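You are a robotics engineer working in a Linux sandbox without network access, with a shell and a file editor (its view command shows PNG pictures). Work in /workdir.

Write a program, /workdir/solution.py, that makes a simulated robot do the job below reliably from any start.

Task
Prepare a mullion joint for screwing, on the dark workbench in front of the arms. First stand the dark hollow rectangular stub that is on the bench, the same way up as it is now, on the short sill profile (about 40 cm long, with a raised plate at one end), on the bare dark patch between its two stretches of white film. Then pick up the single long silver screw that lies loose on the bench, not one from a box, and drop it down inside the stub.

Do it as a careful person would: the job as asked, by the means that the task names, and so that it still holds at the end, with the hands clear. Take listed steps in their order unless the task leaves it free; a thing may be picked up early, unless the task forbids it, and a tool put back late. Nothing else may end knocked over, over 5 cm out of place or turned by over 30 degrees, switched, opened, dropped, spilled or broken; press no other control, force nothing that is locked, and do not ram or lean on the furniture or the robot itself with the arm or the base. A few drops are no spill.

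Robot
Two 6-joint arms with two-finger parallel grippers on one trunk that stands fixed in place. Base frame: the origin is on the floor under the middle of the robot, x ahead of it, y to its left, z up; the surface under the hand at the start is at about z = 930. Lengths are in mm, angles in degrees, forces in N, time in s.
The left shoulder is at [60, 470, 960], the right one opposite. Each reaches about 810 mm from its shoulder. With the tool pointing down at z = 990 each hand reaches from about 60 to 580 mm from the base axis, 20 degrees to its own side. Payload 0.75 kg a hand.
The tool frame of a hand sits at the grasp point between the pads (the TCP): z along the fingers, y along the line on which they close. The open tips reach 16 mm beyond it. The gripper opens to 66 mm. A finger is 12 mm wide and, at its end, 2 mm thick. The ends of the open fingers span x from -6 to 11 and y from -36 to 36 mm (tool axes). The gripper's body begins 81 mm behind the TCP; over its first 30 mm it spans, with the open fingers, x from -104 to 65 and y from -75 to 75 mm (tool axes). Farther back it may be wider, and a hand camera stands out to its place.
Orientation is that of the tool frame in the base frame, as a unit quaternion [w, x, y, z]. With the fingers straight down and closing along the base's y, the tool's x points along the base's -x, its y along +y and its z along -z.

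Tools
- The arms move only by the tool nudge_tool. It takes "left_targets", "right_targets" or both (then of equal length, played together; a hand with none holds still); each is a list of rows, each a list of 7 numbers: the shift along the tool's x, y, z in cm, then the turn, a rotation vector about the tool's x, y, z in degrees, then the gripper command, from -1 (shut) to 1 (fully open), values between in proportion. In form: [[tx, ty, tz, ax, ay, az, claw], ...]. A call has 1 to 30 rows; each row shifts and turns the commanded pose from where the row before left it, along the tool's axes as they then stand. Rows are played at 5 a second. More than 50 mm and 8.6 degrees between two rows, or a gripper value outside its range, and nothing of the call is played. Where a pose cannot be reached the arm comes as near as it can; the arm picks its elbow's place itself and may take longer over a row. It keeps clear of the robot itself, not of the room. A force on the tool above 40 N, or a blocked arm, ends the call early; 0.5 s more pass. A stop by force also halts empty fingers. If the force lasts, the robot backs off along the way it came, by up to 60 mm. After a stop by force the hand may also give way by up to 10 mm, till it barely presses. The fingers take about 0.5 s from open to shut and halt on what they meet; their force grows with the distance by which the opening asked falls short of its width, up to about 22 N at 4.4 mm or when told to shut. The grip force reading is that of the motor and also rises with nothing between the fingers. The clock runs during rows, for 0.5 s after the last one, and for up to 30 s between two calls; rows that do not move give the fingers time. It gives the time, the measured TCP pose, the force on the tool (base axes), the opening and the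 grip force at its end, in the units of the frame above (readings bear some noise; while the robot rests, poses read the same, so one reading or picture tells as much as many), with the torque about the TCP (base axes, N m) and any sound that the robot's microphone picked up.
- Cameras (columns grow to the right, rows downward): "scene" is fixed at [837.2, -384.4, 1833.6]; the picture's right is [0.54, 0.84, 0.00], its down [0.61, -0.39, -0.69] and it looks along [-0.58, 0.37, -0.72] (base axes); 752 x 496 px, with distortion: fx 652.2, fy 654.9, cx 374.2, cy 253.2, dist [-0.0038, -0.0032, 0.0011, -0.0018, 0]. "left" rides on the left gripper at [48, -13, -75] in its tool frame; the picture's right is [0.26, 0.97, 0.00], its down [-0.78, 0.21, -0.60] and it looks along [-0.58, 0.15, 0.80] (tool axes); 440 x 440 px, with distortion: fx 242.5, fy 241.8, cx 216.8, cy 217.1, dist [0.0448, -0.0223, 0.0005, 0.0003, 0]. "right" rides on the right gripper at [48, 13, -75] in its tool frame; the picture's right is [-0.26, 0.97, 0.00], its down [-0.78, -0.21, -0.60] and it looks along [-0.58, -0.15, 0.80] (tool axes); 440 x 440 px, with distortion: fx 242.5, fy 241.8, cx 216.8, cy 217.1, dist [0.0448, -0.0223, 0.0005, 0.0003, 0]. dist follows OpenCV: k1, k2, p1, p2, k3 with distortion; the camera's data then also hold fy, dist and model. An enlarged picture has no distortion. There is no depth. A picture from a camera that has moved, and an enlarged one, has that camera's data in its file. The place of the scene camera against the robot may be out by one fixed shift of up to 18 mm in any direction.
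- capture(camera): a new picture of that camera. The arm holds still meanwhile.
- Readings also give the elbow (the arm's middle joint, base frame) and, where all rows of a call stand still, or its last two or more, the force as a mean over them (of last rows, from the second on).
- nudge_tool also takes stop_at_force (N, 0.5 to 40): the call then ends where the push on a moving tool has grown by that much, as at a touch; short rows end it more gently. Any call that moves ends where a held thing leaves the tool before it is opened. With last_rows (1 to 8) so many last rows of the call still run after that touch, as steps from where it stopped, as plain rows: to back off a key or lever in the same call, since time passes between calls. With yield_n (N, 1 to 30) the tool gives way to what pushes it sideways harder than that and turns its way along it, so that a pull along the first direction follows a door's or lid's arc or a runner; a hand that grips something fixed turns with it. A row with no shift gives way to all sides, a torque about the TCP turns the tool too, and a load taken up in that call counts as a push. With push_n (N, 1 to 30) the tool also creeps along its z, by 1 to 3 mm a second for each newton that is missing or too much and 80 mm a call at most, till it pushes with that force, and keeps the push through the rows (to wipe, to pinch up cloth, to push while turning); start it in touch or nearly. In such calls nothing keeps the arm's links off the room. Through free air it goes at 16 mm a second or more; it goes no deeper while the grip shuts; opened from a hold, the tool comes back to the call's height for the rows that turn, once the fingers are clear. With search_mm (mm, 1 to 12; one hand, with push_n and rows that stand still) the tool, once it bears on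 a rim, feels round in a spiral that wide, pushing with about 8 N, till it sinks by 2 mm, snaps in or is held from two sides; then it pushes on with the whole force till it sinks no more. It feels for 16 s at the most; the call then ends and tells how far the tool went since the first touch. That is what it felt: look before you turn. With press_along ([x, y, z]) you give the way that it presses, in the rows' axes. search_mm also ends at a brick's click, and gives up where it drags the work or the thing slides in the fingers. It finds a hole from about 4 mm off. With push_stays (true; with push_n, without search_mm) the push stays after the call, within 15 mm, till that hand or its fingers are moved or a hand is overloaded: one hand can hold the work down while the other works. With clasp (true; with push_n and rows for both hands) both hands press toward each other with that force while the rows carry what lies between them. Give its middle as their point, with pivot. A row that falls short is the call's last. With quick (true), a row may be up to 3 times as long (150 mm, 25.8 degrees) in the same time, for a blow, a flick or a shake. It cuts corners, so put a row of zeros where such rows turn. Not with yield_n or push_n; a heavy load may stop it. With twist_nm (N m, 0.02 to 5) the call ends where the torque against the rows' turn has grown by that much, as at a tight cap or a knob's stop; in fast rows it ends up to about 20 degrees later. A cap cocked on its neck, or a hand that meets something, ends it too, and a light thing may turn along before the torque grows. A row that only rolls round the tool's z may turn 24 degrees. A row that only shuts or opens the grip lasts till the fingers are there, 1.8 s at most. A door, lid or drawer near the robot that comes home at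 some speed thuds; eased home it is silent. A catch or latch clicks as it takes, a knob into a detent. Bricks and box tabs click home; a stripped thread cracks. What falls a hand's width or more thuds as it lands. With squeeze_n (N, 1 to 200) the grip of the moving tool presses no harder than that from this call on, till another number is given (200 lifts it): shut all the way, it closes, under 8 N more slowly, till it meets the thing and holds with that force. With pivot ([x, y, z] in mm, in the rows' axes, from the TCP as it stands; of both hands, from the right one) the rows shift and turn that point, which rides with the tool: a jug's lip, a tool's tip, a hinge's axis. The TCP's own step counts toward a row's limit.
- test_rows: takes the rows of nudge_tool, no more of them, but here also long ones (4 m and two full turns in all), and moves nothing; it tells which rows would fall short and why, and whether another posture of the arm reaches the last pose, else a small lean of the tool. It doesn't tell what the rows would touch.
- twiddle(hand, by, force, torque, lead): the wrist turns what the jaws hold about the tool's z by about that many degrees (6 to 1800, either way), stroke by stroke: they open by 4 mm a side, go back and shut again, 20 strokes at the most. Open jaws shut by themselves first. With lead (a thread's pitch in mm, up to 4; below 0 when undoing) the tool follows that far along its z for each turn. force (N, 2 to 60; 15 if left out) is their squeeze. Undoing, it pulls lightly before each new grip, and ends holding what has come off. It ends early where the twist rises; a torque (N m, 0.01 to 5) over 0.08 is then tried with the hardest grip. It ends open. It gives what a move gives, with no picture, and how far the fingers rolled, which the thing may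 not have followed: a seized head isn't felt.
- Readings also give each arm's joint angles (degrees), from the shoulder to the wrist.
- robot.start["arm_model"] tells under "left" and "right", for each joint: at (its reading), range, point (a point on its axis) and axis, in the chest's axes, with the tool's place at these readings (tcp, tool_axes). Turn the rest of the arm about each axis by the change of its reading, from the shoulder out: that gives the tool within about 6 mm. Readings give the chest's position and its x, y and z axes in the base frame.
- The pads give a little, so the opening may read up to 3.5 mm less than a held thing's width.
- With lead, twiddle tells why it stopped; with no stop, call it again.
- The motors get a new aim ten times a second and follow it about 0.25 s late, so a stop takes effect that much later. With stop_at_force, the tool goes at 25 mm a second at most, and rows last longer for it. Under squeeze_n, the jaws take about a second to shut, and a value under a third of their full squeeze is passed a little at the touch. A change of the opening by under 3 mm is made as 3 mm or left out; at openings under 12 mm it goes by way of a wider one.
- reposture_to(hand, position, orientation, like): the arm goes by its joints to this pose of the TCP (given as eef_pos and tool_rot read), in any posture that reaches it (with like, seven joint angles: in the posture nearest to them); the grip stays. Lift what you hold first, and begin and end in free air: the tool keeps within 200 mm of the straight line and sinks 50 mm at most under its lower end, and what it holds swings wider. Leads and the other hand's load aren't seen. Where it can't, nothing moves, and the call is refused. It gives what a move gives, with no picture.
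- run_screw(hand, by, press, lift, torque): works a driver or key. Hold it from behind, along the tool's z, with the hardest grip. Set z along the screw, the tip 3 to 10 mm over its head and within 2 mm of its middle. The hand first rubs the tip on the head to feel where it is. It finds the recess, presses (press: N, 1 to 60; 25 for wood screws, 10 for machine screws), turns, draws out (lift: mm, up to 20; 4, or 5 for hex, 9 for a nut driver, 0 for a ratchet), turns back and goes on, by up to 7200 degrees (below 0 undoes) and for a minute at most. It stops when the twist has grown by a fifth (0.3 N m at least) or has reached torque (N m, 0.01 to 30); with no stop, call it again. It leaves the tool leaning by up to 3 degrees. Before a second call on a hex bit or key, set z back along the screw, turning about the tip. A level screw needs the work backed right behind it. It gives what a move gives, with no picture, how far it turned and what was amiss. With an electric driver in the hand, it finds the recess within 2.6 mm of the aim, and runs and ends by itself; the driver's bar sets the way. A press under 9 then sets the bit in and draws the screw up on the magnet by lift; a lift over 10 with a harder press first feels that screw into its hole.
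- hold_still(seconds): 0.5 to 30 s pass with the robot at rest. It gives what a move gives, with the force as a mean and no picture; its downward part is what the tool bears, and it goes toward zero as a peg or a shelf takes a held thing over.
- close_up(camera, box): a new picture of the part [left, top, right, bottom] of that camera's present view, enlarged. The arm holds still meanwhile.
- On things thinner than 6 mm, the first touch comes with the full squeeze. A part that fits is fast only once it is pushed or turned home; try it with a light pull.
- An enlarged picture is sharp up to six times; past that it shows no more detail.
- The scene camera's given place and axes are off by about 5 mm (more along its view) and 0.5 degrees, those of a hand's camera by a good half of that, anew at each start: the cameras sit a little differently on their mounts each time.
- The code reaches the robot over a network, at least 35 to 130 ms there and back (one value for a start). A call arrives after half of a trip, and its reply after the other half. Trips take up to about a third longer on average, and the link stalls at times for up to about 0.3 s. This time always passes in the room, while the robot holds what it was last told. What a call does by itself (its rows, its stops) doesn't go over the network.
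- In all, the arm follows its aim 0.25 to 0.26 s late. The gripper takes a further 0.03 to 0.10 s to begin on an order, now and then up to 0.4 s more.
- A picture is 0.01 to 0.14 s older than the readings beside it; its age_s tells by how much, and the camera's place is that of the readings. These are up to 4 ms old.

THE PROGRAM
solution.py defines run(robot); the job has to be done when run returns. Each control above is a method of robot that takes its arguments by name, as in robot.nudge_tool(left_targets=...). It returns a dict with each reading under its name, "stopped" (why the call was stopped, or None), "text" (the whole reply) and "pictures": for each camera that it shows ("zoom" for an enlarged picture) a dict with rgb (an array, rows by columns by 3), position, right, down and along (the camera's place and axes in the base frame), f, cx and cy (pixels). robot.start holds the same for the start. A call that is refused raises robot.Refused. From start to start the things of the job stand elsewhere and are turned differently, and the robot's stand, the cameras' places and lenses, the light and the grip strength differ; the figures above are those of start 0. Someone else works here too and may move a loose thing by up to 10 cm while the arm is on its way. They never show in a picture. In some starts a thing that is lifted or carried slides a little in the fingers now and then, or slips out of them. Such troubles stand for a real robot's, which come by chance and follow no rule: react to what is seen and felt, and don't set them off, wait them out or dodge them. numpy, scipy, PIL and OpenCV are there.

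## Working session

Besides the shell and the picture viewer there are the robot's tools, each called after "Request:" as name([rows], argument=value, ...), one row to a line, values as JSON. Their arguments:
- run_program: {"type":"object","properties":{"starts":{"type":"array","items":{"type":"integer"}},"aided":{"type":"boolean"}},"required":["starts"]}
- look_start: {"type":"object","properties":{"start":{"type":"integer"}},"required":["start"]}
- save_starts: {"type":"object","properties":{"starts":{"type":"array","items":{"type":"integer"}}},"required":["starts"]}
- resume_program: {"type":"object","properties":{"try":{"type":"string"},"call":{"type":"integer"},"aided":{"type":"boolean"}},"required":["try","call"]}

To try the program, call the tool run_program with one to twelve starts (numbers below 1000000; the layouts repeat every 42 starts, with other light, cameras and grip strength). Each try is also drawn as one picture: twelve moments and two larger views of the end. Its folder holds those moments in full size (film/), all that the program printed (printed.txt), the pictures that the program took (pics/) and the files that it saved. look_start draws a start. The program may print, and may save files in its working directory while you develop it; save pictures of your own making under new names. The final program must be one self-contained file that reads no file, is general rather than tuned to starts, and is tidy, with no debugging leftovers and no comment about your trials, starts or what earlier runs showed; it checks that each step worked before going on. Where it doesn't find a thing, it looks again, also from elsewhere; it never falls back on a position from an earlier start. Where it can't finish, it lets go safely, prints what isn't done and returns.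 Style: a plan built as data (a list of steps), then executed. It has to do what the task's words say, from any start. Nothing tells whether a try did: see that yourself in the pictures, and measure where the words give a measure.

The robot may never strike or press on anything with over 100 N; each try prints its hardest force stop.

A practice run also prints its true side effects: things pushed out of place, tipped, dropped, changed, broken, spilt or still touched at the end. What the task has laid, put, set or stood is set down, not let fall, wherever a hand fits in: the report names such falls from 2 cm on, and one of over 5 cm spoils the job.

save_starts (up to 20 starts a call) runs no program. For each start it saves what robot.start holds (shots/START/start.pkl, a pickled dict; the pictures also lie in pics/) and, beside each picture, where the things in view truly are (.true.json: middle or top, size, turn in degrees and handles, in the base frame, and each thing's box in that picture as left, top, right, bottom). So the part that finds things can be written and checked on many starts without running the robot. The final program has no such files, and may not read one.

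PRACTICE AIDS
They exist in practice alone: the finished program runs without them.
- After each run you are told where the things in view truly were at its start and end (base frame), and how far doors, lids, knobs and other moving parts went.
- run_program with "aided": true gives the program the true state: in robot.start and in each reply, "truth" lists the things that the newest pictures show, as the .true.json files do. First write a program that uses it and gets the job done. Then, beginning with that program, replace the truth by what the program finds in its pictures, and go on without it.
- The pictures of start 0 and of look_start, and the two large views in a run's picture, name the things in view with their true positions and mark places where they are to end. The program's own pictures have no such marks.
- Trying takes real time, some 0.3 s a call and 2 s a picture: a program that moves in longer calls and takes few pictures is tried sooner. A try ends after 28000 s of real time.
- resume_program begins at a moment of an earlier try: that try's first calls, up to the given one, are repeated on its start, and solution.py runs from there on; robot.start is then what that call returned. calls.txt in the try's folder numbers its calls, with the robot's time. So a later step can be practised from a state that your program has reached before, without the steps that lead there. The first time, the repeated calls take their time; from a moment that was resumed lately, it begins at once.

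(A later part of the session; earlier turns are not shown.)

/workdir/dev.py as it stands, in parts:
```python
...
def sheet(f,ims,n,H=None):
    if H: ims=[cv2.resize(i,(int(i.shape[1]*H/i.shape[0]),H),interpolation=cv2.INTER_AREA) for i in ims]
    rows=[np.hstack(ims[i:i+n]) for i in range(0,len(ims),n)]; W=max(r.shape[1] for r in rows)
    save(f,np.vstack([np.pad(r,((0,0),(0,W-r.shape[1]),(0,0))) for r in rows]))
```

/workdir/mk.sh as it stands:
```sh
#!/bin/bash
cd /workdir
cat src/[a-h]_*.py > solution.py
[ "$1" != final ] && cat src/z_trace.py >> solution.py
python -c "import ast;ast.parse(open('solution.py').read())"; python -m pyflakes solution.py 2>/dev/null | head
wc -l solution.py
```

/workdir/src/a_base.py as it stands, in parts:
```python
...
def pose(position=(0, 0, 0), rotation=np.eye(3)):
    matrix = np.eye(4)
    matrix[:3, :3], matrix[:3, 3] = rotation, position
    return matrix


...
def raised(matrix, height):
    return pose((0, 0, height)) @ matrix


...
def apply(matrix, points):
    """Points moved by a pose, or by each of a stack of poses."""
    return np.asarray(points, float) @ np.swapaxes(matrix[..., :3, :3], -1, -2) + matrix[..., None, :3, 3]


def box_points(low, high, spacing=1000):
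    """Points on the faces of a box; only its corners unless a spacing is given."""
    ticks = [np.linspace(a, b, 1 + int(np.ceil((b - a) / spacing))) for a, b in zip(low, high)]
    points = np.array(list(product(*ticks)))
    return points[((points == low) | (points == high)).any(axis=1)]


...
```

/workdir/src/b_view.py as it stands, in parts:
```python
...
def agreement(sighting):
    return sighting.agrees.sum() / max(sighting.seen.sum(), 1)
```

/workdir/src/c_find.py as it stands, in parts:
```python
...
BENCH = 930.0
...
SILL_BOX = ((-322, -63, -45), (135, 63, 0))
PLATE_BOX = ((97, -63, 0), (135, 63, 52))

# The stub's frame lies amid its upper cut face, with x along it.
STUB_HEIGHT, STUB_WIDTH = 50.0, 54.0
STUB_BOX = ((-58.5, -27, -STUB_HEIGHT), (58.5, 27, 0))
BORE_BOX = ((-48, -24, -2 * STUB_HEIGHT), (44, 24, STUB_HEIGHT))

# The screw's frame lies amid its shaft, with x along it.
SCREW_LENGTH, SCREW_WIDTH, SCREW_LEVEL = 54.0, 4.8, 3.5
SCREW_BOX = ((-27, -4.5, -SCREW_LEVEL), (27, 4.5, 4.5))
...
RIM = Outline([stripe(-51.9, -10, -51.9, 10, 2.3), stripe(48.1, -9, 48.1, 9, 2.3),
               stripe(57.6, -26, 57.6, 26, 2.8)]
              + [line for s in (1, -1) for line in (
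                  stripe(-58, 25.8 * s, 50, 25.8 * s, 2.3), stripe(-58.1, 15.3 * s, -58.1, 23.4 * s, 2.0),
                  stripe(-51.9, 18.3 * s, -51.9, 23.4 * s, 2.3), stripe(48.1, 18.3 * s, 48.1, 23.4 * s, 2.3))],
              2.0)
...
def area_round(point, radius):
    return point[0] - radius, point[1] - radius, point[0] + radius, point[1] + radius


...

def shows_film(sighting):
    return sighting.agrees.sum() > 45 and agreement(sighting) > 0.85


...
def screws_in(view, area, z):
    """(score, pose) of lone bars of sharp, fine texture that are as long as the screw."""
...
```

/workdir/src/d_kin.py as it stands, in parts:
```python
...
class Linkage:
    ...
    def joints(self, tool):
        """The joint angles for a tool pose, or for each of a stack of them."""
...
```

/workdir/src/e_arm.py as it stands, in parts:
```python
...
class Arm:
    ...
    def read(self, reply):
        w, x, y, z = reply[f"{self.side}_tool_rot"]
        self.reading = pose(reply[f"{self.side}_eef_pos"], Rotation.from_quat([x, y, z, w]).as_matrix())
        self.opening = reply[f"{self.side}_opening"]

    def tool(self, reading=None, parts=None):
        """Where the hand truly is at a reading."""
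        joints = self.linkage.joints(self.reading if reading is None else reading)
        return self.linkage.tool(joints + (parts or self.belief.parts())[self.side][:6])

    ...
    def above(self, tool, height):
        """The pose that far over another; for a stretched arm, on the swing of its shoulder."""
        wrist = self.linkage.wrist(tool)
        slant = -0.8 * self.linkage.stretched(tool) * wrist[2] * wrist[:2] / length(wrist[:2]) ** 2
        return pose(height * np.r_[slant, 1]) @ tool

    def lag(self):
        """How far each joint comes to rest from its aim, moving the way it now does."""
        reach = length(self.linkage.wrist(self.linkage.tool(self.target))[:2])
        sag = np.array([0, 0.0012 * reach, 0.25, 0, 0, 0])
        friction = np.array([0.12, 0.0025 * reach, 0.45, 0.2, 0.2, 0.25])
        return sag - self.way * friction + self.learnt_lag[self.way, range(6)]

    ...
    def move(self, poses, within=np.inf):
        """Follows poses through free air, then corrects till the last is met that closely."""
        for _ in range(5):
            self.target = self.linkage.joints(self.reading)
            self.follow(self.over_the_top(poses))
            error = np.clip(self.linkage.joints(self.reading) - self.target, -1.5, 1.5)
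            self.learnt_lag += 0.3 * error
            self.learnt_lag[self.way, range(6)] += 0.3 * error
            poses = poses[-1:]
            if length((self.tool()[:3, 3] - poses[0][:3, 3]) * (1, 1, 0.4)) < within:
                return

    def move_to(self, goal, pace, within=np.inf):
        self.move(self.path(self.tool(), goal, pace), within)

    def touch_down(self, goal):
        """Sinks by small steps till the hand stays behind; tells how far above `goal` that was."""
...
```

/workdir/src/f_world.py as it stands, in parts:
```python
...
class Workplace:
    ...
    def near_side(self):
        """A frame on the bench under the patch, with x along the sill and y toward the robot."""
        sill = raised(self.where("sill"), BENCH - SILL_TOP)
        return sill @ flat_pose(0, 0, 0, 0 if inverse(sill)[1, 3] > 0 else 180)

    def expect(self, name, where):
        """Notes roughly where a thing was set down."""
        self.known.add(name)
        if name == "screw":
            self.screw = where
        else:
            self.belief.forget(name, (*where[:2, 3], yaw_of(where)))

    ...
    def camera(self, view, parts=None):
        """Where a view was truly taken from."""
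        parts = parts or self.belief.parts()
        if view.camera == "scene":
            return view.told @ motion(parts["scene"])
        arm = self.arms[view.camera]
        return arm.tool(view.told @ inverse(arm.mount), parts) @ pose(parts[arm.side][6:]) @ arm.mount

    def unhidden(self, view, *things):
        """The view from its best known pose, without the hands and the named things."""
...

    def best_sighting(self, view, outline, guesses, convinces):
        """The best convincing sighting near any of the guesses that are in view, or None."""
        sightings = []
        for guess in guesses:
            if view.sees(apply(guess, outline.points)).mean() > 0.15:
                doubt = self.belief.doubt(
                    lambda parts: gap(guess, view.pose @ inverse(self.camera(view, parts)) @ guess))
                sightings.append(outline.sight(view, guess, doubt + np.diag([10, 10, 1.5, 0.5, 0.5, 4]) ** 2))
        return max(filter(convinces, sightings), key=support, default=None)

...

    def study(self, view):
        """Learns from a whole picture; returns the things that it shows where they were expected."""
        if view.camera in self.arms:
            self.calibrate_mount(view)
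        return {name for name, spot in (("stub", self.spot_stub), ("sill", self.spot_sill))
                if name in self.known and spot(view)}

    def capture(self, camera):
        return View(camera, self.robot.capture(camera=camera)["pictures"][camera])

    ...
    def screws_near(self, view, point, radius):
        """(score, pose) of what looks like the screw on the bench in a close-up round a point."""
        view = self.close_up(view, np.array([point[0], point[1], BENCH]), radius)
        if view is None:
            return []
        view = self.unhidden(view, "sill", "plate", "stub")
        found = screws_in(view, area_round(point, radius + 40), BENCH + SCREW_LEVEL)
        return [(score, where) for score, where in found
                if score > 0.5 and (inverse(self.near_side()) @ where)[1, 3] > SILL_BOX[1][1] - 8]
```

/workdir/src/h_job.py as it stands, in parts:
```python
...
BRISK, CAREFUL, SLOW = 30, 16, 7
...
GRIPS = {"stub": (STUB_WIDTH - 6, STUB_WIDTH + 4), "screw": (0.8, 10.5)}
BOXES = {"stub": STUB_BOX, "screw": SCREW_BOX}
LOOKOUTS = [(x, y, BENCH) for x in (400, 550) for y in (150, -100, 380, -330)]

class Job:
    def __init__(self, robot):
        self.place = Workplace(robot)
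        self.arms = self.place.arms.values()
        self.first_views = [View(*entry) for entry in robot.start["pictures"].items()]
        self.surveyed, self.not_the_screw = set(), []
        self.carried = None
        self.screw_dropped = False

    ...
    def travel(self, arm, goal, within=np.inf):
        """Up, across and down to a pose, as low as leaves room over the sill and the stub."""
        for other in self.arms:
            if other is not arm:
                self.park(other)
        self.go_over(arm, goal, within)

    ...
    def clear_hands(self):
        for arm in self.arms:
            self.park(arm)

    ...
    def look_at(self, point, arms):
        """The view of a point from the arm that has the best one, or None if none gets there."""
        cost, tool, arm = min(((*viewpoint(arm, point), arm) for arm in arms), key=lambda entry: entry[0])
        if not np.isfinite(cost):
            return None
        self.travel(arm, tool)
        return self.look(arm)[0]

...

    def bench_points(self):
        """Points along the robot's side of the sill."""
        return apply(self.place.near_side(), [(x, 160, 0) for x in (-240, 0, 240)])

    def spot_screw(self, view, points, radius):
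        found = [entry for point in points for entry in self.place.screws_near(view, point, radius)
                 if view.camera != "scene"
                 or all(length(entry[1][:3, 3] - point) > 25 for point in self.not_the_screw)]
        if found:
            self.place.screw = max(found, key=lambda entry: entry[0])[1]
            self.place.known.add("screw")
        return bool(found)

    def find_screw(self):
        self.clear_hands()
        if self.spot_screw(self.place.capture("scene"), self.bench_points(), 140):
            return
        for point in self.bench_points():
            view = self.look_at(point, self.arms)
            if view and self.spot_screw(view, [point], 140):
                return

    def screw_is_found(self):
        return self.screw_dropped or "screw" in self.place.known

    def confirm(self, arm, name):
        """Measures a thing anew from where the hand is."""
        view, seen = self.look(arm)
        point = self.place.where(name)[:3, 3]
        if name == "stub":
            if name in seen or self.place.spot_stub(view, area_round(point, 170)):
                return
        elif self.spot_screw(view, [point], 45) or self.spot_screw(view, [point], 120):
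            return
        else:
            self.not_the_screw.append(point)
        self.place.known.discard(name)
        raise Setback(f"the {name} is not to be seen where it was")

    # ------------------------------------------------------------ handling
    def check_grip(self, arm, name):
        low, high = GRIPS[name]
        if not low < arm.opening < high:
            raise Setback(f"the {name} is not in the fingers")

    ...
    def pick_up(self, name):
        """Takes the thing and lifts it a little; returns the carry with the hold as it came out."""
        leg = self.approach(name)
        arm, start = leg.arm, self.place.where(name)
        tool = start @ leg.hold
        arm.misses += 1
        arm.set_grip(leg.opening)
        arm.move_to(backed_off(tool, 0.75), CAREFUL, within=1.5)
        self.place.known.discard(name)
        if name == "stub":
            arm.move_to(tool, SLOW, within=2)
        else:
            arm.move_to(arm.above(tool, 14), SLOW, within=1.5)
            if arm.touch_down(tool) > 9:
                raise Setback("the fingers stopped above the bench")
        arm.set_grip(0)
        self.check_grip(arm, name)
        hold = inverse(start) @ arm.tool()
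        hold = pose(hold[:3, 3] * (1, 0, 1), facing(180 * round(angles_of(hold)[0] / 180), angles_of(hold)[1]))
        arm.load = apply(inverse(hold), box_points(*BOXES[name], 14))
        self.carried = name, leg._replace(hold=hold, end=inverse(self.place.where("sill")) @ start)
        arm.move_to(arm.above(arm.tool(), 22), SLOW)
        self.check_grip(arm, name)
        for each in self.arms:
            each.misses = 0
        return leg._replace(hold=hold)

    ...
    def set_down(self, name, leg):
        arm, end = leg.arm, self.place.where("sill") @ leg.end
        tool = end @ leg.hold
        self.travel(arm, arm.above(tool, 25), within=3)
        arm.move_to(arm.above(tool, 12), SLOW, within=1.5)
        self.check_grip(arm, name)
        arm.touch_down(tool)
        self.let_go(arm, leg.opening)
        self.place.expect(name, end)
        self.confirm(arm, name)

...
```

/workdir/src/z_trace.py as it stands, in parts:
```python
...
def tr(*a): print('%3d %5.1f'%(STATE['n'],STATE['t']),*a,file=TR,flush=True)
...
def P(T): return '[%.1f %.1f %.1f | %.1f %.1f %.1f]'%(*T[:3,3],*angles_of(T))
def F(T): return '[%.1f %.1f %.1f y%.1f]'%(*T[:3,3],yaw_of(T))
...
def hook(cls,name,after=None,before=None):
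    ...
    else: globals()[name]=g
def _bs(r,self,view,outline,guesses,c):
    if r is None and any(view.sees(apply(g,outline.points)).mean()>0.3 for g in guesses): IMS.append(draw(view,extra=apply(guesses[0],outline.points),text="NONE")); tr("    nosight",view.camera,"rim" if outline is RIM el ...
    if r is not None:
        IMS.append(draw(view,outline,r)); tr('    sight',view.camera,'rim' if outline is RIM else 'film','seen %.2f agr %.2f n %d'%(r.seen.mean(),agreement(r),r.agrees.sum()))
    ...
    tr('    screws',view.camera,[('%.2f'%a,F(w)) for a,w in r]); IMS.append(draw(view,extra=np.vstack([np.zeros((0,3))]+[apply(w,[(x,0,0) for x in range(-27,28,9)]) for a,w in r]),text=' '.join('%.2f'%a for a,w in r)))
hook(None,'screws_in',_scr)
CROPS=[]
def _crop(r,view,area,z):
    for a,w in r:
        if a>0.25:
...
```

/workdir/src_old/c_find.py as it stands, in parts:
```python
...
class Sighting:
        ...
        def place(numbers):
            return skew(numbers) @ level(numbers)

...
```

View /workdir/v/crops.png

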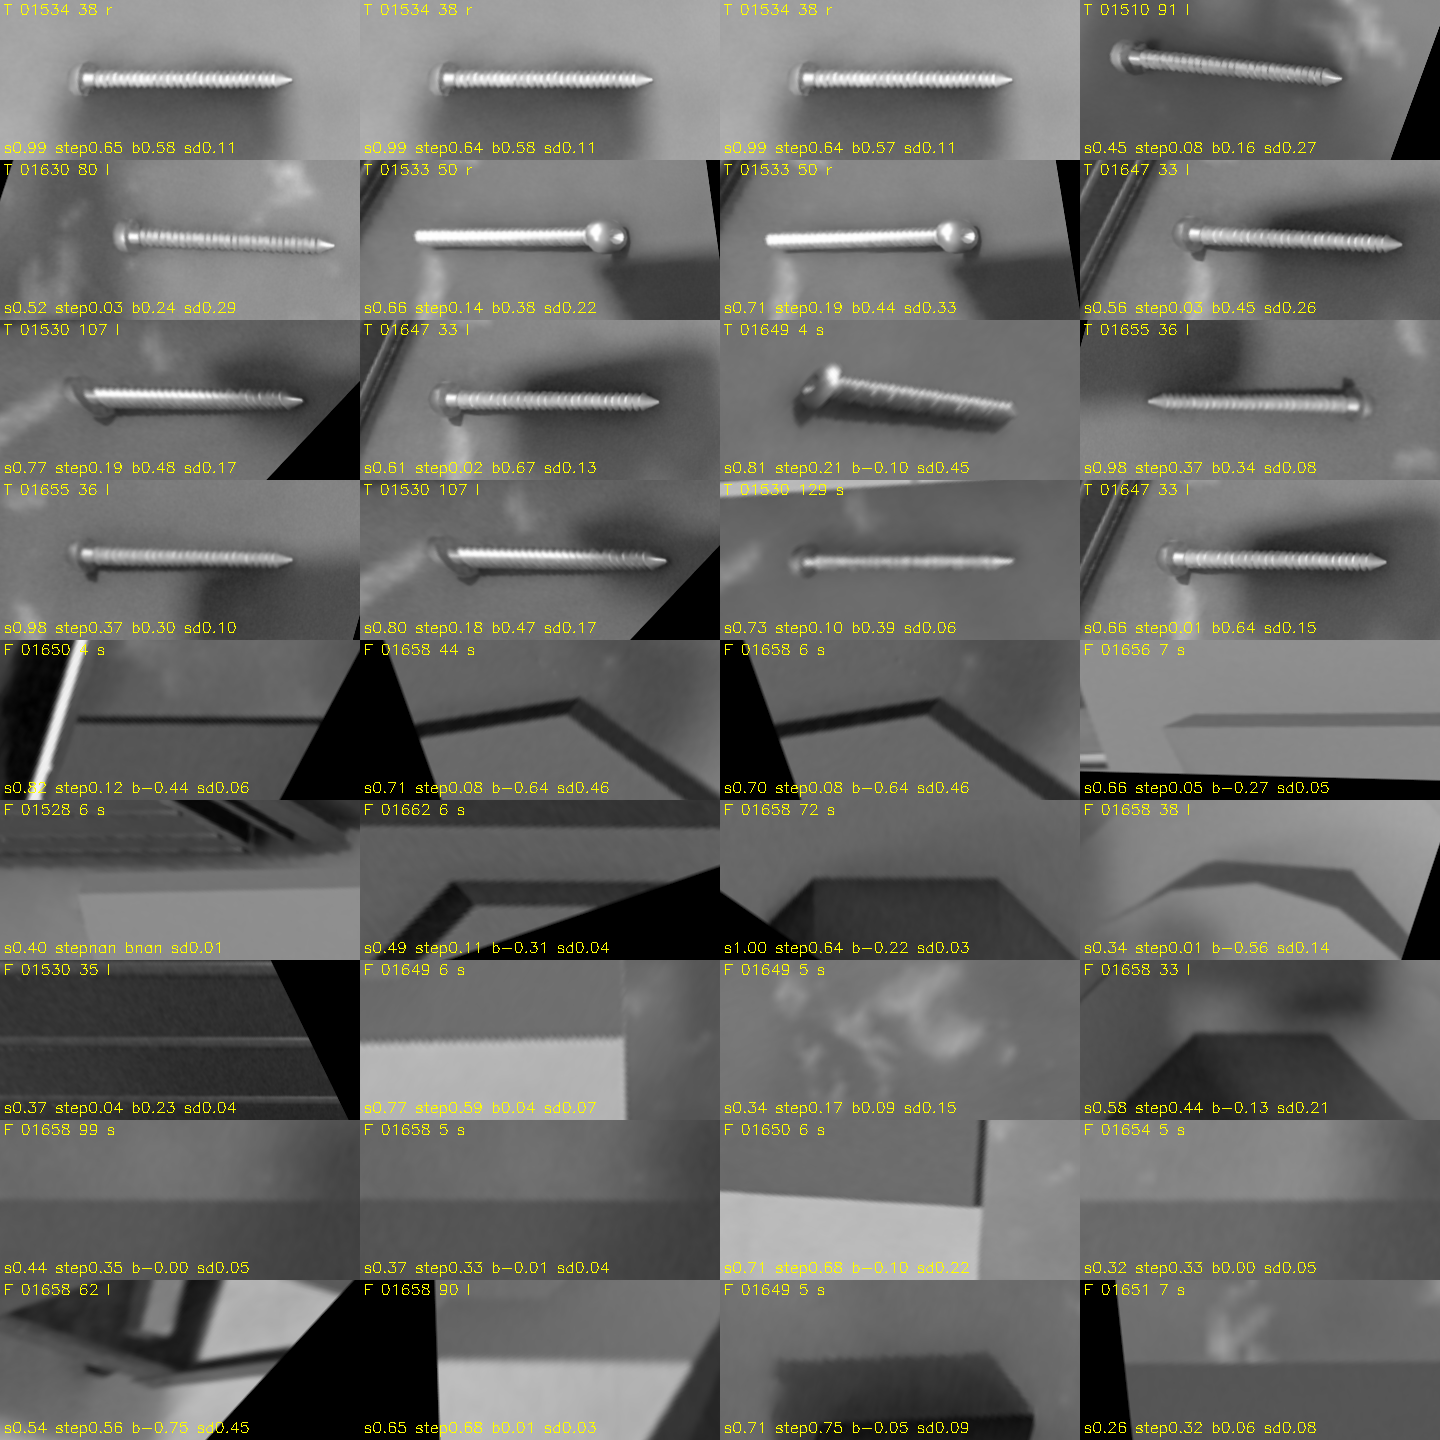

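```bash
cd /workdir && python - <<'E'
def sub(p,a,b):
    s=open(p).read(); assert s.count(a)==1,(p,a,s.count(a)); open(p,'w').write(s.replace(a,b))
f='src/f_world.py'
sub(f,'''    def best_sighting(self, view, outline, guesses, convinces):
''','''    def best_sighting(self, view, outline, guesses, convinces, spread=(10, 10, 1.5, 0.5, 0.5, 4)):
''')
sub(f,"doubt + np.diag([10, 10, 1.5, 0.5, 0.5, 4]) ** 2","doubt + np.diag(spread) ** 2")
sub(f,'''    def study(self, view):
''','''    def hold_on_stub(self, arm, hold):
        """The hold with the shift that the hand's camera shows it to have by now, or None."""
        view = self.unhidden(self.capture(arm.side))
        guesses = [raised(arm.tool() @ inverse(hold), -slid) for slid in np.linspace(0, MOST_SLIDE, 4)]
        sighting = self.best_sighting(view, RIM, guesses, shows_held_rim, (6, 2, 6, 1, 5, 1))
        return sighting and pose((inverse(view.pose @ sighting.relative) @ arm.tool())[:3, 3], hold[:3, :3])

    def study(self, view):
''')
sub(f,'''        view = self.unhidden(view, "sill", "plate", "stub")
        found = screws_in(view, area_round(point, radius + 40), BENCH + SCREW_LEVEL)
        return [(score, where) for score, where in found
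                if score > 0.5 and (inverse(self.near_side()) @ where)[1, 3] > SILL_BOX[1][1] - 8]
''','''        view, frame = self.unhidden(view, "sill", "plate", "stub"), self.near_side()
        view.pose = inverse(frame) @ view.pose
        area = area_round(apply(inverse(frame), [point])[0], radius + 40)
        found = screws_in(view, np.clip(area, NEAR_BENCH[:2] * 2, NEAR_BENCH[2:] * 2), SCREW_LEVEL)
        return [(score, frame @ where) for score, where in found if score > 0.5]
''')
c='src/c_find.py'
sub(c,'''PLATE_BOX = ((97, -63, 0), (135, 63, 52))
''','''PLATE_BOX = ((97, -63, 0), (135, 63, 52))
# The bench between the sill and its front edge: along the sill, and away from it.
NEAR_BENCH = (-600, 50, 600, 285)
''')
sub(c,'''BORE_BOX = ((-48, -24, -2 * STUB_HEIGHT), (44, 24, STUB_HEIGHT))
''','''BORE_BOX = ((-48, -24, -2 * STUB_HEIGHT), (44, 24, STUB_HEIGHT))
# How far it can slide down between the fingers and still be held.
MOST_SLIDE = 33.0
''')
sub(c,'''def shows_film(sighting):
''','''def shows_held_rim(sighting):
    return sighting.seen.mean() > 0.25 and agreement(sighting) > 0.8


def shows_film(sighting):
''')
e='src/e_arm.py'
sub(e,'''        for _ in range(5):
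            self.target = self.linkage.joints(self.reading)
''','''        lag_before = self.learnt_lag.copy()
        for _ in range(5):
            self.target = self.linkage.joints(self.reading)
''')
sub(e,''' * (1, 1, 0.4)) < within:
                return
''',''' * (1, 1, 0.4)) < within:
                return
        if self.tool()[2, 3] - poses[0][2, 3] > 8:
            # The hand rests on something, so its errors were no lag.
            self.learnt_lag = lag_before
''')
h='src/h_job.py'
sub(h,'''BOXES = {"stub": STUB_BOX, "screw": SCREW_BOX}
''','''# The room that a carried thing may take up, in its own frame.
LOADS = {"stub": box_points(np.subtract(STUB_BOX[0], (0, 0, MOST_SLIDE)), STUB_BOX[1], 14),
         "screw": box_points(*SCREW_BOX, 14)}
''')
sub(h,"box_points(*BOXES[name], 14))","LOADS[name])")
sub(h,'''        self.surveyed, self.not_the_screw = set(), []
''','''        self.surveyed, self.screw_searches = set(), 0
''')
s=open(h).read()
a=s.index("    def bench_points(self):"); b=s.index("    def screw_is_found(self):")
s=s[:a]+'''    def spot_screw(self, view, points, radius):
        found = [entry for point in points for entry in self.place.screws_near(view, point, radius)]
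        if found:
            self.place.expect("screw", max(found, key=lambda entry: entry[0])[1])
        return bool(found)

    def find_screw(self):
        """Searches the robot's side of the sill; every other search does without the scene camera."""
        points = apply(self.place.near_side(), [(x, 160, 0) for x in range(-240, 241, 120)])
        self.screw_searches += 1
        if self.screw_searches % 2:
            self.clear_hands()
            if self.spot_screw(self.place.capture("scene"), points[::2], 140):
                return
        for point in points:
            view = self.look_at(point, self.arms)
            if view and self.spot_screw(view, [point], 140):
                return

'''+s[b:]
open(h,'w').write(s)
sub(h,'''            return
        else:
            self.not_the_screw.append(point)
''','''            return
''')
sub(h,'''        tool = end @ leg.hold
        self.travel(arm, arm.above(tool, 25), within=3)
        arm.move_to(arm.above(tool, 12), SLOW, within=1.5)
        self.check_grip(arm, name)
        arm.touch_down(tool)
''','''        self.travel(arm, arm.above(end @ leg.hold, MOST_SLIDE + 12), within=3)
        self.check_grip(arm, name)
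        hold = self.place.hold_on_stub(arm, leg.hold) if name == "stub" else leg.hold
        if hold is None:
            hold = leg.hold
        else:
            arm.move_to(arm.above(end @ hold, 12), SLOW, within=1.5)
        arm.touch_down(end @ hold)
''')
z='src/z_trace.py'
sub(z,"def _bs(r,self,view,outline,guesses,c):","def _bs(r,self,view,outline,guesses,c,*a):")
sub(z,"hook(None,'screws_in',_scr)\n","hook(None,'screws_in',_scr)\nhook(Workplace,'screws_near',lambda r,*a: tr('    near',[('%.2f'%a,F(w)) for a,w in r]))\nhook(Workplace,'hold_on_stub',lambda r,self,arm,hold: tr('    HOLD',None if r is None else r[:3,3]-hold[:3,3],P(hold)))\n")
E
./mk.sh && python -c "import solution" ; rm -f trace.txt; grep -n "not_the_screw\|bench_points" src/*
```

```text
1372 solution.py
```

Request:
run_program(starts=[54,58,51,60,29,33], aided=true)

```text
start 54: the program ran to its end; ended at 150 s after 84 calls; force stops 0; side effects: none; picture: runs/017_start54/film.png
truly, at the start (base frame, mm): grey mullion stub middle [315.0, 138.0, 955.0], turned 6.0 degrees; sill profile top top [550.0, 190.0, 975.0], turned 180.0 degrees; long screw middle [410.0, 13.0, 934.0], turned 55.0 degrees; grey mullion stub bore top [311.0, 138.0, 930.0], turned 6.0 degrees; scrap tin middle [560.0, -380.0, 960.0], turned -180.0 degrees; black-topped battery middle [575.0, -523.0, 953.0], turned -95.0 degrees; sill end channel middle [548.0, 304.0, 959.0], slid to 9.0 (shut 0.0, open 20.0); short sill profile middle [550.0, 100.0, 952.0], turned 180.0 degrees; grey air screwdriver direction switch middle [560.0, -240.0, 953.0], slid to 0.0 (shut 0.0, open 12.0); front sill screw middle [550.0, 0.0, 964.0], turned 180.0 degrees; rear sill screw middle [550.0,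 -60.0, 964.0], turned 180.0 degrees; grey air screwdriver middle [673.0, -209.0, 947.0], turned 90.0 degrees
truly, at the end (base frame, mm): grey mullion stub middle [549.0, 206.0, 1000.0], turned 0.0 degrees; sill profile top top [550.0, 190.0, 975.0], turned 180.0 degrees; long screw middle [541.0, 206.0, 979.0], turned -176.0 degrees; grey mullion stub bore top [545.0, 206.0, 975.0], turned 0.0 degrees; scrap tin middle [560.0, -380.0, 960.0], turned -180.0 degrees; black-topped battery middle [575.0, -523.0, 953.0], turned -95.0 degrees; sill end channel middle [548.0, 304.0, 959.0], slid to 9.0 (shut 0.0, open 20.0); second connector screw middle [630.0, 450.0, 959.0], turned to 1800.0 degrees (shut 0.0, open 1800.0); hand screwdriver middle [645.0, 599.0, 945.0], turned -12.0 degrees; second connector near cheek middle [630.0, 469.0, 947.0], slid to 3.2 (shut 0.0, open 3.0); second connector far cheek middle [630.0, 431.0, 947.0], slid to 3.2 (shut 0.0, open 3.0); mullion connector middle [630.0, 450.0, 945.0], turned 180.0 degrees; grey air screwdriver direction switch middle [560.0, -240.0, 953.0], slid to 0.0 (shut 0.0, open 12.0); grey air screwdriver middle [673.0, -209.0, 947.0], turned 90.0 degrees
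truly, parts that move: sill end channel slides from 0 (shut) to 20 (open) mm: 9 at the start, 9 to 9 on the way, 9 at the end; grey air screwdriver direction switch slides from 0 (shut) to 12 (open) mm: 0 at the start, 0 to 0 on the way, 0 at the end; second connector screw turns from 0 (shut) to 1800 (open) degrees: 1800 at the start, 1800 to 1800 on the way, 1800 at the end; second connector near cheek slides from 0 (shut) to 3 (open) mm: 3.2 at the start, 3.2 to 3.2 on the way, 3.2 at the end; second connector far cheek slides from 0 (shut) to 3 (open) mm: 3.2 at the start, 3.2 to 3.2 on the way, 3.2 at the end; grey air screwdriver spindle turns from 0 (shut) to 360 (open) degrees: 0 at the start, 0 to 0 on the way, 0 at the end; grey air screwdriver trigger slides from 0 (shut) to 6 (open) mm: -0 at the start, -0 to -0 on the way, -0 at the end; spray bottle trigger turns from 0 (shut) to 20 (open) degrees: -0 at the start, -0 to -0 on the way, -0 at the end
Trying to stand the stub on the bare patch: stopped in row 6 (left hand): the held thing left the tool; the commanded pose is now the measured one
Trying to stand the stub on the bare patch: stopped in row 15 (left hand): the held thing left the tool; the commanded pose is now the measured one
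Done: find the sill and the stub
Done: stand the stub on the bare patch
Done: find the screw
Done: drop the screw into the stub
Done: take the hands clear

start 58: the program ran to its end; ended at 103 s after 62 calls; force stops 0; side effects: none; picture: runs/017_start58/film.png
truly, at the start (base frame, mm): grey mullion stub middle [387.0, 315.0, 955.0], turned -162.0 degrees; sill profile top top [550.0, 240.0, 975.0], turned 180.0 degrees; long screw middle [453.0, 48.0, 934.0], turned 119.0 degrees; grey mullion stub bore top [391.0, 316.0, 930.0], turned -162.0 degrees; sill end channel middle [548.0, 354.0, 959.0], slid to 9.0 (shut 0.0, open 20.0); black-topped battery middle [575.0, -473.0, 953.0], turned -95.0 degrees; scrap tin middle [560.0, -330.0, 960.0], turned -180.0 degrees; aluminium scrap middle [560.0, -349.0, 939.0], turned -90.0 degrees; short sill profile middle [550.0, 150.0, 952.0], turned 180.0 degrees; second connector screw middle [630.0, 500.0, 959.0], turned to 1800.0 degrees (shut 0.0, open 1800.0); second connector far cheek middle [630.0, 481.0, 947.0], slid to 3.2 (shut 0.0, open 3.0); mullion connector middle [630.0, 500.0, 945.0], turned 180.0 degrees; second connector near cheek middle [630.0, 519.0, 947.0], slid to 3.2 (shut 0.0, open 3.0); battery charger plug middle [690.0, -637.0, 1060.0], turned -180.0 degrees; grey air screwdriver direction switch middle [560.0, -190.0, 953.0], slid to 0.0 (shut 0.0, open 12.0); front sill screw middle [550.0, 50.0, 964.0], turned 180.0 degrees
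truly, at the end (base frame, mm): grey mullion stub middle [546.0, 256.0, 1000.0], turned 179.0 degrees; sill profile top top [550.0, 240.0, 975.0], turned 180.0 degrees; long screw middle [550.0, 256.0, 979.0], turned 178.0 degrees; grey mullion stub bore top [550.0, 256.0, 975.0], turned 179.0 degrees; black-topped battery middle [575.0, -473.0, 953.0], turned -95.0 degrees; sill end channel middle [548.0, 354.0, 959.0], slid to 9.0 (shut 0.0, open 20.0); scrap tin middle [560.0, -330.0, 960.0], turned -180.0 degrees; aluminium scrap middle [560.0, -349.0, 939.0], turned -90.0 degrees; second connector screw middle [630.0, 500.0, 959.0], turned to 1800.0 degrees (shut 0.0, open 1800.0); second connector far cheek middle [630.0, 481.0, 947.0], slid to 3.2 (shut 0.0, open 3.0); second connector near cheek middle [630.0, 519.0, 947.0], slid to 3.2 (shut 0.0, open 3.0); mullion connector middle [630.0, 500.0, 945.0], turned 180.0 degrees; hand screwdriver middle [645.0, 649.0, 945.0], turned -12.0 degrees; battery charger plug middle [690.0, -637.0, 1060.0], turned -180.0 degrees; grey air screwdriver direction switch middle [560.0, -190.0, 953.0], slid to 0.0 (shut 0.0, open 12.0)
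truly, parts that move: sill end channel slides from 0 (shut) to 20 (open) mm: 9 at the start, 9 to 9 on the way, 9 at the end; second connector screw turns from 0 (shut) to 1800 (open) degrees: 1800 at the start, 1800 to 1800 on the way, 1800 at the end; second connector far cheek slides from 0 (shut) to 3 (open) mm: 3.2 at the start, 3.2 to 3.2 on the way, 3.2 at the end; second connector near cheek slides from 0 (shut) to 3 (open) mm: 3.2 at the start, 3.2 to 3.2 on the way, 3.2 at the end; grey air screwdriver direction switch slides from 0 (shut) to 12 (open) mm: 0 at the start, 0 to 0 on the way, 0 at the end; grey air screwdriver spindle turns from 0 (shut) to 360 (open) degrees: 0 at the start, 0 to 0 on the way, 0 at the end; grey air screwdriver trigger slides from 0 (shut) to 6 (open) mm: -0 at the start, -0 to -0 on the way, -0 at the end; spray bottle trigger turns from 0 (shut) to 20 (open) degrees: -0 at the start, -0 to -0 on the way, -0 at the end
Done: find the sill and the stub
Done: stand the stub on the bare patch
Done: find the screw
Done: drop the screw into the stub
Done: take the hands clear

start 51: the program ran to its end; ended at 132 s after 73 calls; force stops 0; side effects: none; picture: runs/017_start51/film.png
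truly, at the start (base frame, mm): grey mullion stub middle [310.0, 32.0, 955.0], turned 174.0 degrees; sill profile top top [550.0, 40.0, 975.0], turned 180.0 degrees; long screw middle [404.0, -132.0, 934.0], turned -40.0 degrees; grey mullion stub bore top [314.0, 31.0, 930.0], turned 174.0 degrees; sill end channel middle [548.0, 153.0, 959.0], slid to 9.0 (shut 0.0, open 20.0); front sill screw middle [550.0, -150.0, 964.0], turned 180.0 degrees; rear sill screw middle [550.0, -210.0, 964.0], turned 180.0 degrees; short sill profile middle [550.0, -50.0, 952.0], turned 180.0 degrees; grey air screwdriver spindle middle [585.0, -269.0, 951.0], turned to 0.0 degrees (shut 0.0, open 360.0)
truly, at the end (base frame, mm): grey mullion stub middle [552.0, 56.0, 1000.0], turned 175.0 degrees; long screw middle [547.0, 57.0, 979.0], turned -6.0 degrees; grey mullion stub bore top [556.0, 56.0, 975.0], turned 175.0 degrees; scrap tin middle [560.0, -530.0, 960.0], turned 180.0 degrees; grey air screwdriver direction switch middle [560.0, -390.0, 953.0], slid to 0.0 (shut 0.0, open 12.0); aluminium scrap middle [560.0, -549.0, 939.0], turned -90.0 degrees; hand screwdriver middle [645.0, 449.0, 945.0], turned -12.0 degrees; grey air screwdriver middle [673.0, -359.0, 947.0], turned 90.0 degrees; black-topped battery middle [574.0, -674.0, 953.0], turned -95.0 degrees; grey air screwdriver trigger middle [624.0, -357.0, 950.0], slid to -0.0 (shut 0.0, open 6.0); rear sill screw middle [550.0, -210.0, 964.0], turned 180.0 degrees; second connector near cheek middle [630.0, 318.0, 947.0], slid to 3.2 (shut 0.0, open 3.0); second connector screw middle [630.0, 300.0, 959.0], turned to 1800.0 degrees (shut 0.0, open 1800.0); mullion connector middle [630.0, 300.0, 945.0],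 turned 180.0 degrees; second connector far cheek middle [630.0, 281.0, 947.0], slid to 3.2 (shut 0.0, open 3.0)
truly, parts that move: sill end channel slides from 0 (shut) to 20 (open) mm: 9 at the start, 9 to 9 on the way, 9 at the end; grey air screwdriver spindle turns from 0 (shut) to 360 (open) degrees: 0 at the start, 0 to 0 on the way, 0 at the end; second connector screw turns from 0 (shut) to 1800 (open) degrees: 1800 at the start, 1800 to 1800 on the way, 1800 at the end; second connector far cheek slides from 0 (shut) to 3 (open) mm: 3.2 at the start, 3.2 to 3.2 on the way, 3.2 at the end; second connector near cheek slides from 0 (shut) to 3 (open) mm: 3.2 at the start, 3.2 to 3.2 on the way, 3.2 at the end; grey air screwdriver trigger slides from 0 (shut) to 6 (open) mm: -0 at the start, -0 to -0 on the way, -0 at the end; grey air screwdriver direction switch slides from 0 (shut) to 12 (open) mm: 0 at the start, 0 to 0 on the way, 0 at the end
Done: find the sill and the stub
Done: stand the stub on the bare patch
Done: find the screw
Done: drop the screw into the stub
Done: take the hands clear

start 60: the program ran to its end; ended at 191 s after 109 calls; force stops 0; side effects: none; picture: runs/017_start60/film.png
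truly, at the start (base frame, mm): grey mullion stub middle [398.0, 120.0, 955.0], turned 163.0 degrees; sill profile top top [600.0, 90.0, 975.0], turned 180.0 degrees; long screw middle [491.0, -96.0, 934.0], turned 40.0 degrees; grey mullion stub bore top [402.0, 119.0, 930.0], turned 163.0 degrees; sill end channel middle [598.0, 204.0, 959.0], slid to 9.0 (shut 0.0, open 20.0); scrap tin middle [610.0, -480.0, 960.0], turned -180.0 degrees; aluminium scrap middle [610.0, -480.0, 939.0], turned -90.0 degrees; aluminium scrap middle [610.0, -461.0, 939.0], turned -90.0 degrees; aluminium scrap middle [610.0, -499.0, 939.0], turned -90.0 degrees; grey air screwdriver direction switch middle [610.0, -340.0, 953.0], slid to 0.0 (shut 0.0, open 12.0); black-topped battery middle [625.0, -623.0, 953.0], turned -95.0 degrees; short sill profile middle [600.0, 0.0, 952.0], turned 180.0 degrees; grey air screwdriver middle [723.0, -309.0, 947.0], turned 90.0 degrees
truly, at the end (base frame, mm): grey mullion stub middle [601.0, 104.0, 1000.0], turned 174.0 degrees; sill profile top top [600.0, 90.0, 975.0], turned 180.0 degrees; long screw middle [615.0, 103.0, 979.0], turned -172.0 degrees; grey mullion stub bore top [605.0, 104.0, 975.0], turned 174.0 degrees; scrap tin middle [610.0, -480.0, 960.0], turned -180.0 degrees; aluminium scrap middle [610.0, -461.0, 939.0], turned -90.0 degrees; aluminium scrap middle [610.0, -480.0, 939.0], turned -90.0 degrees; aluminium scrap middle [610.0, -499.0, 939.0], turned -90.0 degrees; grey air screwdriver direction switch middle [610.0, -340.0, 953.0], slid to 0.0 (shut 0.0, open 12.0); hand screwdriver middle [695.0, 499.0, 945.0], turned -12.0 degrees; black-topped battery middle [625.0, -623.0, 953.0], turned -95.0 degrees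; second connector screw middle [680.0, 350.0, 959.0], turned to 1800.0 degrees (shut 0.0, open 1800.0); second connector near cheek middle [680.0, 369.0, 947.0], slid to 3.2 (shut 0.0, open 3.0); sill end channel middle [598.0, 204.0, 959.0], slid to 9.0 (shut 0.0, open 20.0); grey air screwdriver middle [723.0, -309.0, 947.0], turned 90.0 degrees; mullion connector middle [680.0, 350.0, 945.0], turned 180.0 degrees
truly, parts that move: sill end channel slides from 0 (shut) to 20 (open) mm: 9 at the start, 9 to 9 on the way, 9 at the end; grey air screwdriver direction switch slides from 0 (shut) to 12 (open) mm: 0 at the start, 0 to 0 on the way, 0 at the end; second connector far cheek slides from 0 (shut) to 3 (open) mm: 3.2 at the start, 3.2 to 3.2 on the way, 3.2 at the end; second connector screw turns from 0 (shut) to 1800 (open) degrees: 1800 at the start, 1800 to 1800 on the way, 1800 at the end; grey air screwdriver spindle turns from 0 (shut) to 360 (open) degrees: 0 at the start, 0 to 0 on the way, 0 at the end; grey air screwdriver trigger slides from 0 (shut) to 6 (open) mm: -0 at the start, -0 to -0 on the way, -0 at the end; second connector near cheek slides from 0 (shut) to 3 (open) mm: 3.2 at the start, 3.2 to 3.2 on the way, 3.2 at the end
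Done: find the sill and the stub
Done: stand the stub on the bare patch
Done: find the screw
Done: drop the screw into the stub
Done: take the hands clear

start 29: the program ran to its end; ended at 124 s after 71 calls; force stops 0; side effects: none; picture: runs/017_start29/film.png
truly, at the start (base frame, mm): grey mullion stub middle [434.0, -45.0, 955.0], turned 1.0 degrees; sill profile top top [650.0, -60.0, 975.0], turned 180.0 degrees; long screw middle [536.0, -239.0, 934.0], turned 84.0 degrees; front sill screw middle [650.0, -250.0, 964.0], turned 180.0 degrees; short sill profile middle [650.0, -150.0, 952.0], turned 180.0 degrees; rear sill screw middle [650.0, -310.0, 964.0], turned 180.0 degrees
truly, at the end (base frame, mm): grey mullion stub middle [652.0, -44.0, 1000.0], turned 16.0 degrees; sill profile top top [650.0, -60.0, 975.0], turned 180.0 degrees; long screw middle [655.0, -47.0, 977.0], turned 28.0 degrees; grey mullion stub bore top [648.0, -45.0, 975.0], turned 16.0 degrees; grey air screwdriver direction switch middle [660.0, -490.0, 953.0], slid to 0.0 (shut 0.0, open 12.0); rear sill screw middle [650.0, -310.0, 964.0], turned 180.0 degrees
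truly, parts that move: grey air screwdriver direction switch slides from 0 (shut) to 12 (open) mm: 0 at the start, 0 to 0 on the way, 0 at the end; sill end channel slides from 0 (shut) to 20 (open) mm: 9 at the start, 9 to 9 on the way, 9 at the end; second connector far cheek slides from 0 (shut) to 3 (open) mm: 3.2 at the start, 3.2 to 3.2 on the way, 3.2 at the end; grey air screwdriver spindle turns from 0 (shut) to 360 (open) degrees: 0 at the start, 0 to 0 on the way, 0 at the end; second connector screw turns from 0 (shut) to 1800 (open) degrees: 1800 at the start, 1800 to 1800 on the way, 1800 at the end; grey air screwdriver trigger slides from 0 (shut) to 6 (open) mm: -0 at the start, -0 to -0 on the way, -0 at the end; spray bottle trigger turns from 0 (shut) to 20 (open) degrees: -0 at the start, -0 to -0 on the way, -0 at the end; second connector near cheek slides from 0 (shut) to 3 (open) mm: 3.2 at the start, 3.2 to 3.2 on the way, 3.2 at the end
Done: find the sill and the stub
Done: stand the stub on the bare patch
Done: find the screw
Done: drop the screw into the stub
Done: take the hands clear

start 33: the program ran to its end; ended at 232 s after 124 calls; force stops 0; side effects: none; picture: runs/017_start33/film.png
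truly, at the start (base frame, mm): grey mullion stub middle [487.0, 107.0, 955.0], turned 94.0 degrees; sill profile top top [650.0, 40.0, 975.0], turned 180.0 degrees; long screw middle [549.0, -149.0, 934.0], turned 148.0 degrees; grey mullion stub bore top [487.0, 103.0, 930.0], turned 94.0 degrees; scrap tin middle [660.0, -530.0, 960.0], turned -180.0 degrees; grey air screwdriver direction switch middle [660.0, -390.0, 953.0], slid to 0.0 (shut 0.0, open 12.0); aluminium scrap middle [660.0, -530.0, 939.0], turned -90.0 degrees; aluminium scrap middle [660.0, -549.0, 939.0], turned -90.0 degrees; sill end channel middle [648.0, 154.0, 959.0], slid to 9.0 (shut 0.0, open 20.0)
truly, at the end (base frame, mm): grey mullion stub middle [654.0, 53.0, 1000.0], turned 169.0 degrees; long screw middle [678.0, 46.0, 979.0], turned 174.0 degrees; grey mullion stub bore top [658.0, 52.0, 975.0], turned 169.0 degrees; scrap tin middle [660.0, -530.0, 960.0], turned -180.0 degrees; grey air screwdriver direction switch middle [660.0, -390.0, 953.0], slid to 0.0 (shut 0.0, open 12.0); aluminium scrap middle [660.0, -530.0, 939.0], turned -90.0 degrees; aluminium scrap middle [660.0, -549.0, 939.0], turned -90.0 degrees
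truly, parts that move: grey air screwdriver direction switch slides from 0 (shut) to 12 (open) mm: 0 at the start, 0 to 0 on the way, 0 at the end; sill end channel slides from 0 (shut) to 20 (open) mm: 9 at the start, 9 to 9 on the way, 9 at the end; grey air screwdriver spindle turns from 0 (shut) to 360 (open) degrees: 0 at the start, 0 to 0 on the way, 0 at the end; grey air screwdriver trigger slides from 0 (shut) to 6 (open) mm: -0 at the start, -0 to -0 on the way, -0 at the end; second connector far cheek slides from 0 (shut) to 3 (open) mm: 3.2 at the start, 3.2 to 3.2 on the way, 3.2 at the end; spray bottle trigger turns from 0 (shut) to 20 (open) degrees: -0 at the start, -0 to -0 on the way, -0 at the end
Done: find the sill and the stub
Done: stand the stub on the bare patch
Done: find the screw
Done: drop the screw into the stub
Done: take the hands clear
```

```bash
cd /workdir && for d in runs/017_*; do echo $d; grep -B1 -E 'HOLD|touched at' $d/trace.txt | grep -vE '^--|moved' | cut -c1-110; done; sed -n '/SET_DOWN stub/,/CONFIRM/p' runs/017_start54/trace.txt | cut -c1-130 | head -50
cat > t21.py <<'E'
import pickle,sys,glob
# stub/screw relative to the hand in carried calls: where slides or slack show
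for d in sorted(glob.glob('runs/01[5-9]_*')+glob.glob('runs/0[2-9][0-9]_*')):
    try: L=pickle.load(open(d+'/log.pkl','rb'))
    except Exception: continue
    out=[]
    for n,(k,kw,r) in enumerate(L):
        if k!='nudge_tool': continue
        s='left' if 'left_targets' in kw else 'right'; rows=kw[s+'_targets']
        if rows[-1][6]<-0.99 and (r[s+'_finger_force']<10 or r['stopped']): out.append((n,r[s+'_opening'],r[s+'_finger_force'],round(r[s+'_eef_pos'][2]),(r['stopped'] or '')[11:17]))
    if out: print(d,out)
E
python t21.py
```

```text
runs/017_start29
 24  45.4     nosight right rim
 24  45.4     HOLD None [-19.0 0.0 -21.8 | 0.0 54.9 0.0]
 38  57.3   touched at 0.3
 57  83.3   touched at -0.1
runs/017_start33
 27  59.2     nosight left rim
 27  59.2     HOLD None [19.5 0.0 -23.0 | -180.0 54.8 0.0]
 41  70.4   touched at 0.6
 70 126.4   touched at -0.1
 81 141.1   touched at -1.1
109 191.4   touched at 1.5
runs/017_start51
 25  49.3     nosight left rim
 25  49.3     HOLD None [-0.6 -0.0 -21.5 | -180.0 45.1 0.0]
 38  60.4   touched at 2.0
 57  89.9   touched at 3.1
runs/017_start54
 44  76.3     sight left rim seen 0.62 agr 0.94 n 101
 44  76.3     HOLD [-1.4  0.3  4.2] [-0.4 0.0 -21.9 | 0.0 24.9 0.0]
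 53  85.3   touched at -0.6
 70 110.7   touched at -0.1
runs/017_start58
 24  37.0     sight left rim seen 0.60 agr 0.87 n 90
 24  37.0     HOLD [ 1.  -0.2  0.3] [-0.0 0.0 -22.9 | -180.0 20.0 0.0]
 33  46.5   touched at 0.1
 49  67.8   touched at -0.9
runs/017_start60
 21  34.9     sight left rim seen 0.57 agr 0.99 n 98
 21  34.9     HOLD [ 0.  -0.1 -0.2] [10.3 0.0 -23.3 | -180.0 40.0 0.0]
 30  45.4   touched at 0.6
 56  93.0   touched at 1.3
 67 107.3   touched at -0.5
 94 154.8   touched at 0.6
 20  32.7 SET_DOWN stub
 21  35.0 STOPPED stopped in row 6 (left hand): the held thing left the tool; the commanded pose is now the measured one
 21  35.0 RECOVER
 21  35.0 LET_GO
 22  36.0     grip 12.0 -> 11.9 [318.7 138.5 1060.9 | 6.2 25.3 -0.5]
 23  39.1     moved l 12 [304.7 137.9 1139.0 | 6.7 25.5 -1.2] err [0.9 0.6 1.4] op 11.9 F [ -7.  16. -11.]
 24  40.3     grip 66.0 -> 65.9 [304.8 137.7 1139.9 | 6.3 25.4 -0.8]
 25  40.3       truth  stub [303.0, 136.0, 955.0] 10.0 tilt 0
 25  40.3       truth screw [410.0, 13.0, 934.0] 55.0 tilt 0
 25  40.3     sight scene rim seen 1.00 agr 0.95 n 165
 25  40.3     record stub True pre None post [ 0.1  0.   0.1 -0.1  0.1 -0. ] [298.3 134.5 980.0 y10.4] [ 7.4 -4.1 -1.8  0.5 -0.2  
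 25  40.3 PICK_UP stub
 25  40.3   leg stub left cost 6.3 [0.0 0.0 -22.0 | 0.0 25.0 0.0] 66.0 [-5.0 0.0 50.0 y-90.0]
 25  40.3 SURVEY
 26  44.7     moved l 9 [284.9 130.5 1035.8 | 10.6 25.3 -0.4] err [ 1.1 -1.4  1.1] op 65.9 F [ 0. -2.  6.]
 26  44.7 CONFIRM stub
 31  51.6 SET_DOWN stub
 32  55.6 STOPPED stopped in row 15 (left hand): the held thing left the tool; the commanded pose is now the measured one
 32  55.6 RECOVER
 32  55.6 LET_GO
 33  56.7     grip 12.0 -> 11.9 [432.1 170.8 1054.6 | 4.8 24.7 0.0]
 34  59.7     moved l 12 [417.5 170.4 1131.1 | 5.3 24.8 -0.3] err [-0.   0.8 -0.3] op 11.9 F [-12.  15. -12.]
 35  60.9     grip 66.0 -> 65.9 [417.0 170.0 1130.9 | 4.9 24.3 0.2]
 36  60.9       truth  stub [368.0, 171.0, 955.0] 10.0 tilt 0
 36  60.9       truth screw [410.0, 13.0, 934.0] 55.0 tilt 0
 36  60.9     sight scene rim seen 1.00 agr 0.97 n 167
 36  60.9     record stub True pre None post [-0.3 -0.1 -0.3  0.   0.1 -0. ] [362.8 169.7 980.0 y9.5] [ 7.1 -3.7 -2.2  0.5 -0.2  0
 36  60.9 PICK_UP stub
 36  60.9   leg stub left cost 6.1 [0.0 0.0 -22.0 | 0.0 25.0 0.0] 66.0 [-5.0 0.0 50.0 y-90.0]
 36  60.9 SURVEY
 37  65.0     moved l 11 [348.4 167.3 1035.3 | 9.8 25.2 0.1] err [0.2 0.1 0.6] op 65.9 F [ 1. -1.  7.]
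 37  65.0 CONFIRM stub
 42  72.0 SET_DOWN stub
 43  76.3     moved l 18 [545.8 204.9 1054.7 | -0.0 25.2 -0.5] err [0.3 1.1 6.7] op 53.3 F [ 16. -12.   6.]
 44  76.3       truth  stub [553.0, 206.0, 1047.0] 0.0 tilt 2
 44  76.3       truth screw [410.0, 13.0, 934.0] 55.0 tilt 0
 44  76.3     sight left rim seen 0.62 agr 0.94 n 101
 44  76.3     HOLD [-1.4  0.3  4.2] [-0.4 0.0 -21.9 | 0.0 24.9 0.0]
 45  78.8     moved l 6 [544.7 205.1 1013.8 | 0.0 24.5 -0.2] err [ 0.6  1.1 -5.4] op 53.3 F [ 23. -14.   4.]
 46  79.6     moved l 1 [543.9 205.0 1019.6 | 0.1 24.6 0.0] err [-0.2  0.9  0.4] op 53.3 F [ -2.   3. -10.]
 47  80.4     moved l 1 [544.2 203.5 1014.4 | -0.3 24.9 0.1] err [ 0.2 -0.5 -1.2] op 53.3 F [ 22. -13.   4.]
 48  81.2     moved l 1 [544.2 203.6 1011.1 | -0.3 25.0 0.1] err [ 0.2 -0.4 -0.5] op 53.3 F [ 22. -13.   3.]
 49  82.1     moved l 1 [544.5 203.8 1008.8 | -0.3 25.4 -0.1] err [ 0.4 -0.3  1.2] op 53.3 F [ 21. -14.   6.]
 50  82.9     moved l 1 [544.5 203.8 1008.5 | -0.2 25.6 -0.2] err [ 0.4 -0.2  4.8] op 53.3 F [ 20. -13.   5.]
 51  83.7     moved l 1 [544.2 203.7 1006.6 | -0.2 25.8 -0.3] err [ 0.1 -0.3  7. ] op 53.3 F [ 18. -12.   7.]
 52  84.5     moved l 1 [544.1 203.8 1006.6 | -0.0 26.2 -0.5] err [ 0.  -0.2 11. ] op 53.3 F [ 18. -12.  10.]
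 53  85.3     moved l 1 [542.2 205.1 1007.2 | -0.1 25.6 -0.1] err [-1.9  1.1  2.5] op 53.3 F [-8.  6. -8.]
 53  85.3   touched at -0.6
 53  85.3 LET_GO
 54  86.4     grip 66.0 -> 65.9 [541.4 205.0 1009.9 | -0.1 25.2 -0.1]
runs/016_start50 [(20, 0.0, 25.9, 1029, 'row 6 ')]
runs/016_start54 [(21, 0.0, 15.7, 1028, 'row 5 '), (31, 54.7, 0.0, 982, '')]
runs/017_start54 [(21, 0.0, 17.9, 1062, 'row 6 '), (32, 0.0, 16.3, 1056, 'row 15')]
```

```bash
cd /workdir && python - <<'E'
from dev import *
ims=[]
for d,n in(('29',24),('33',27),('51',25),('60',21),('58',24),('54',44)):
    L=pickle.load(open(f'runs/017_start{d}/log.pkl','rb')); r=L[n][2]
    ims.append(np.asarray(list(r['pictures'].values())[0]['rgb']))
sheet('v/held.png',ims,3)
E
```

```text
(no output)
```

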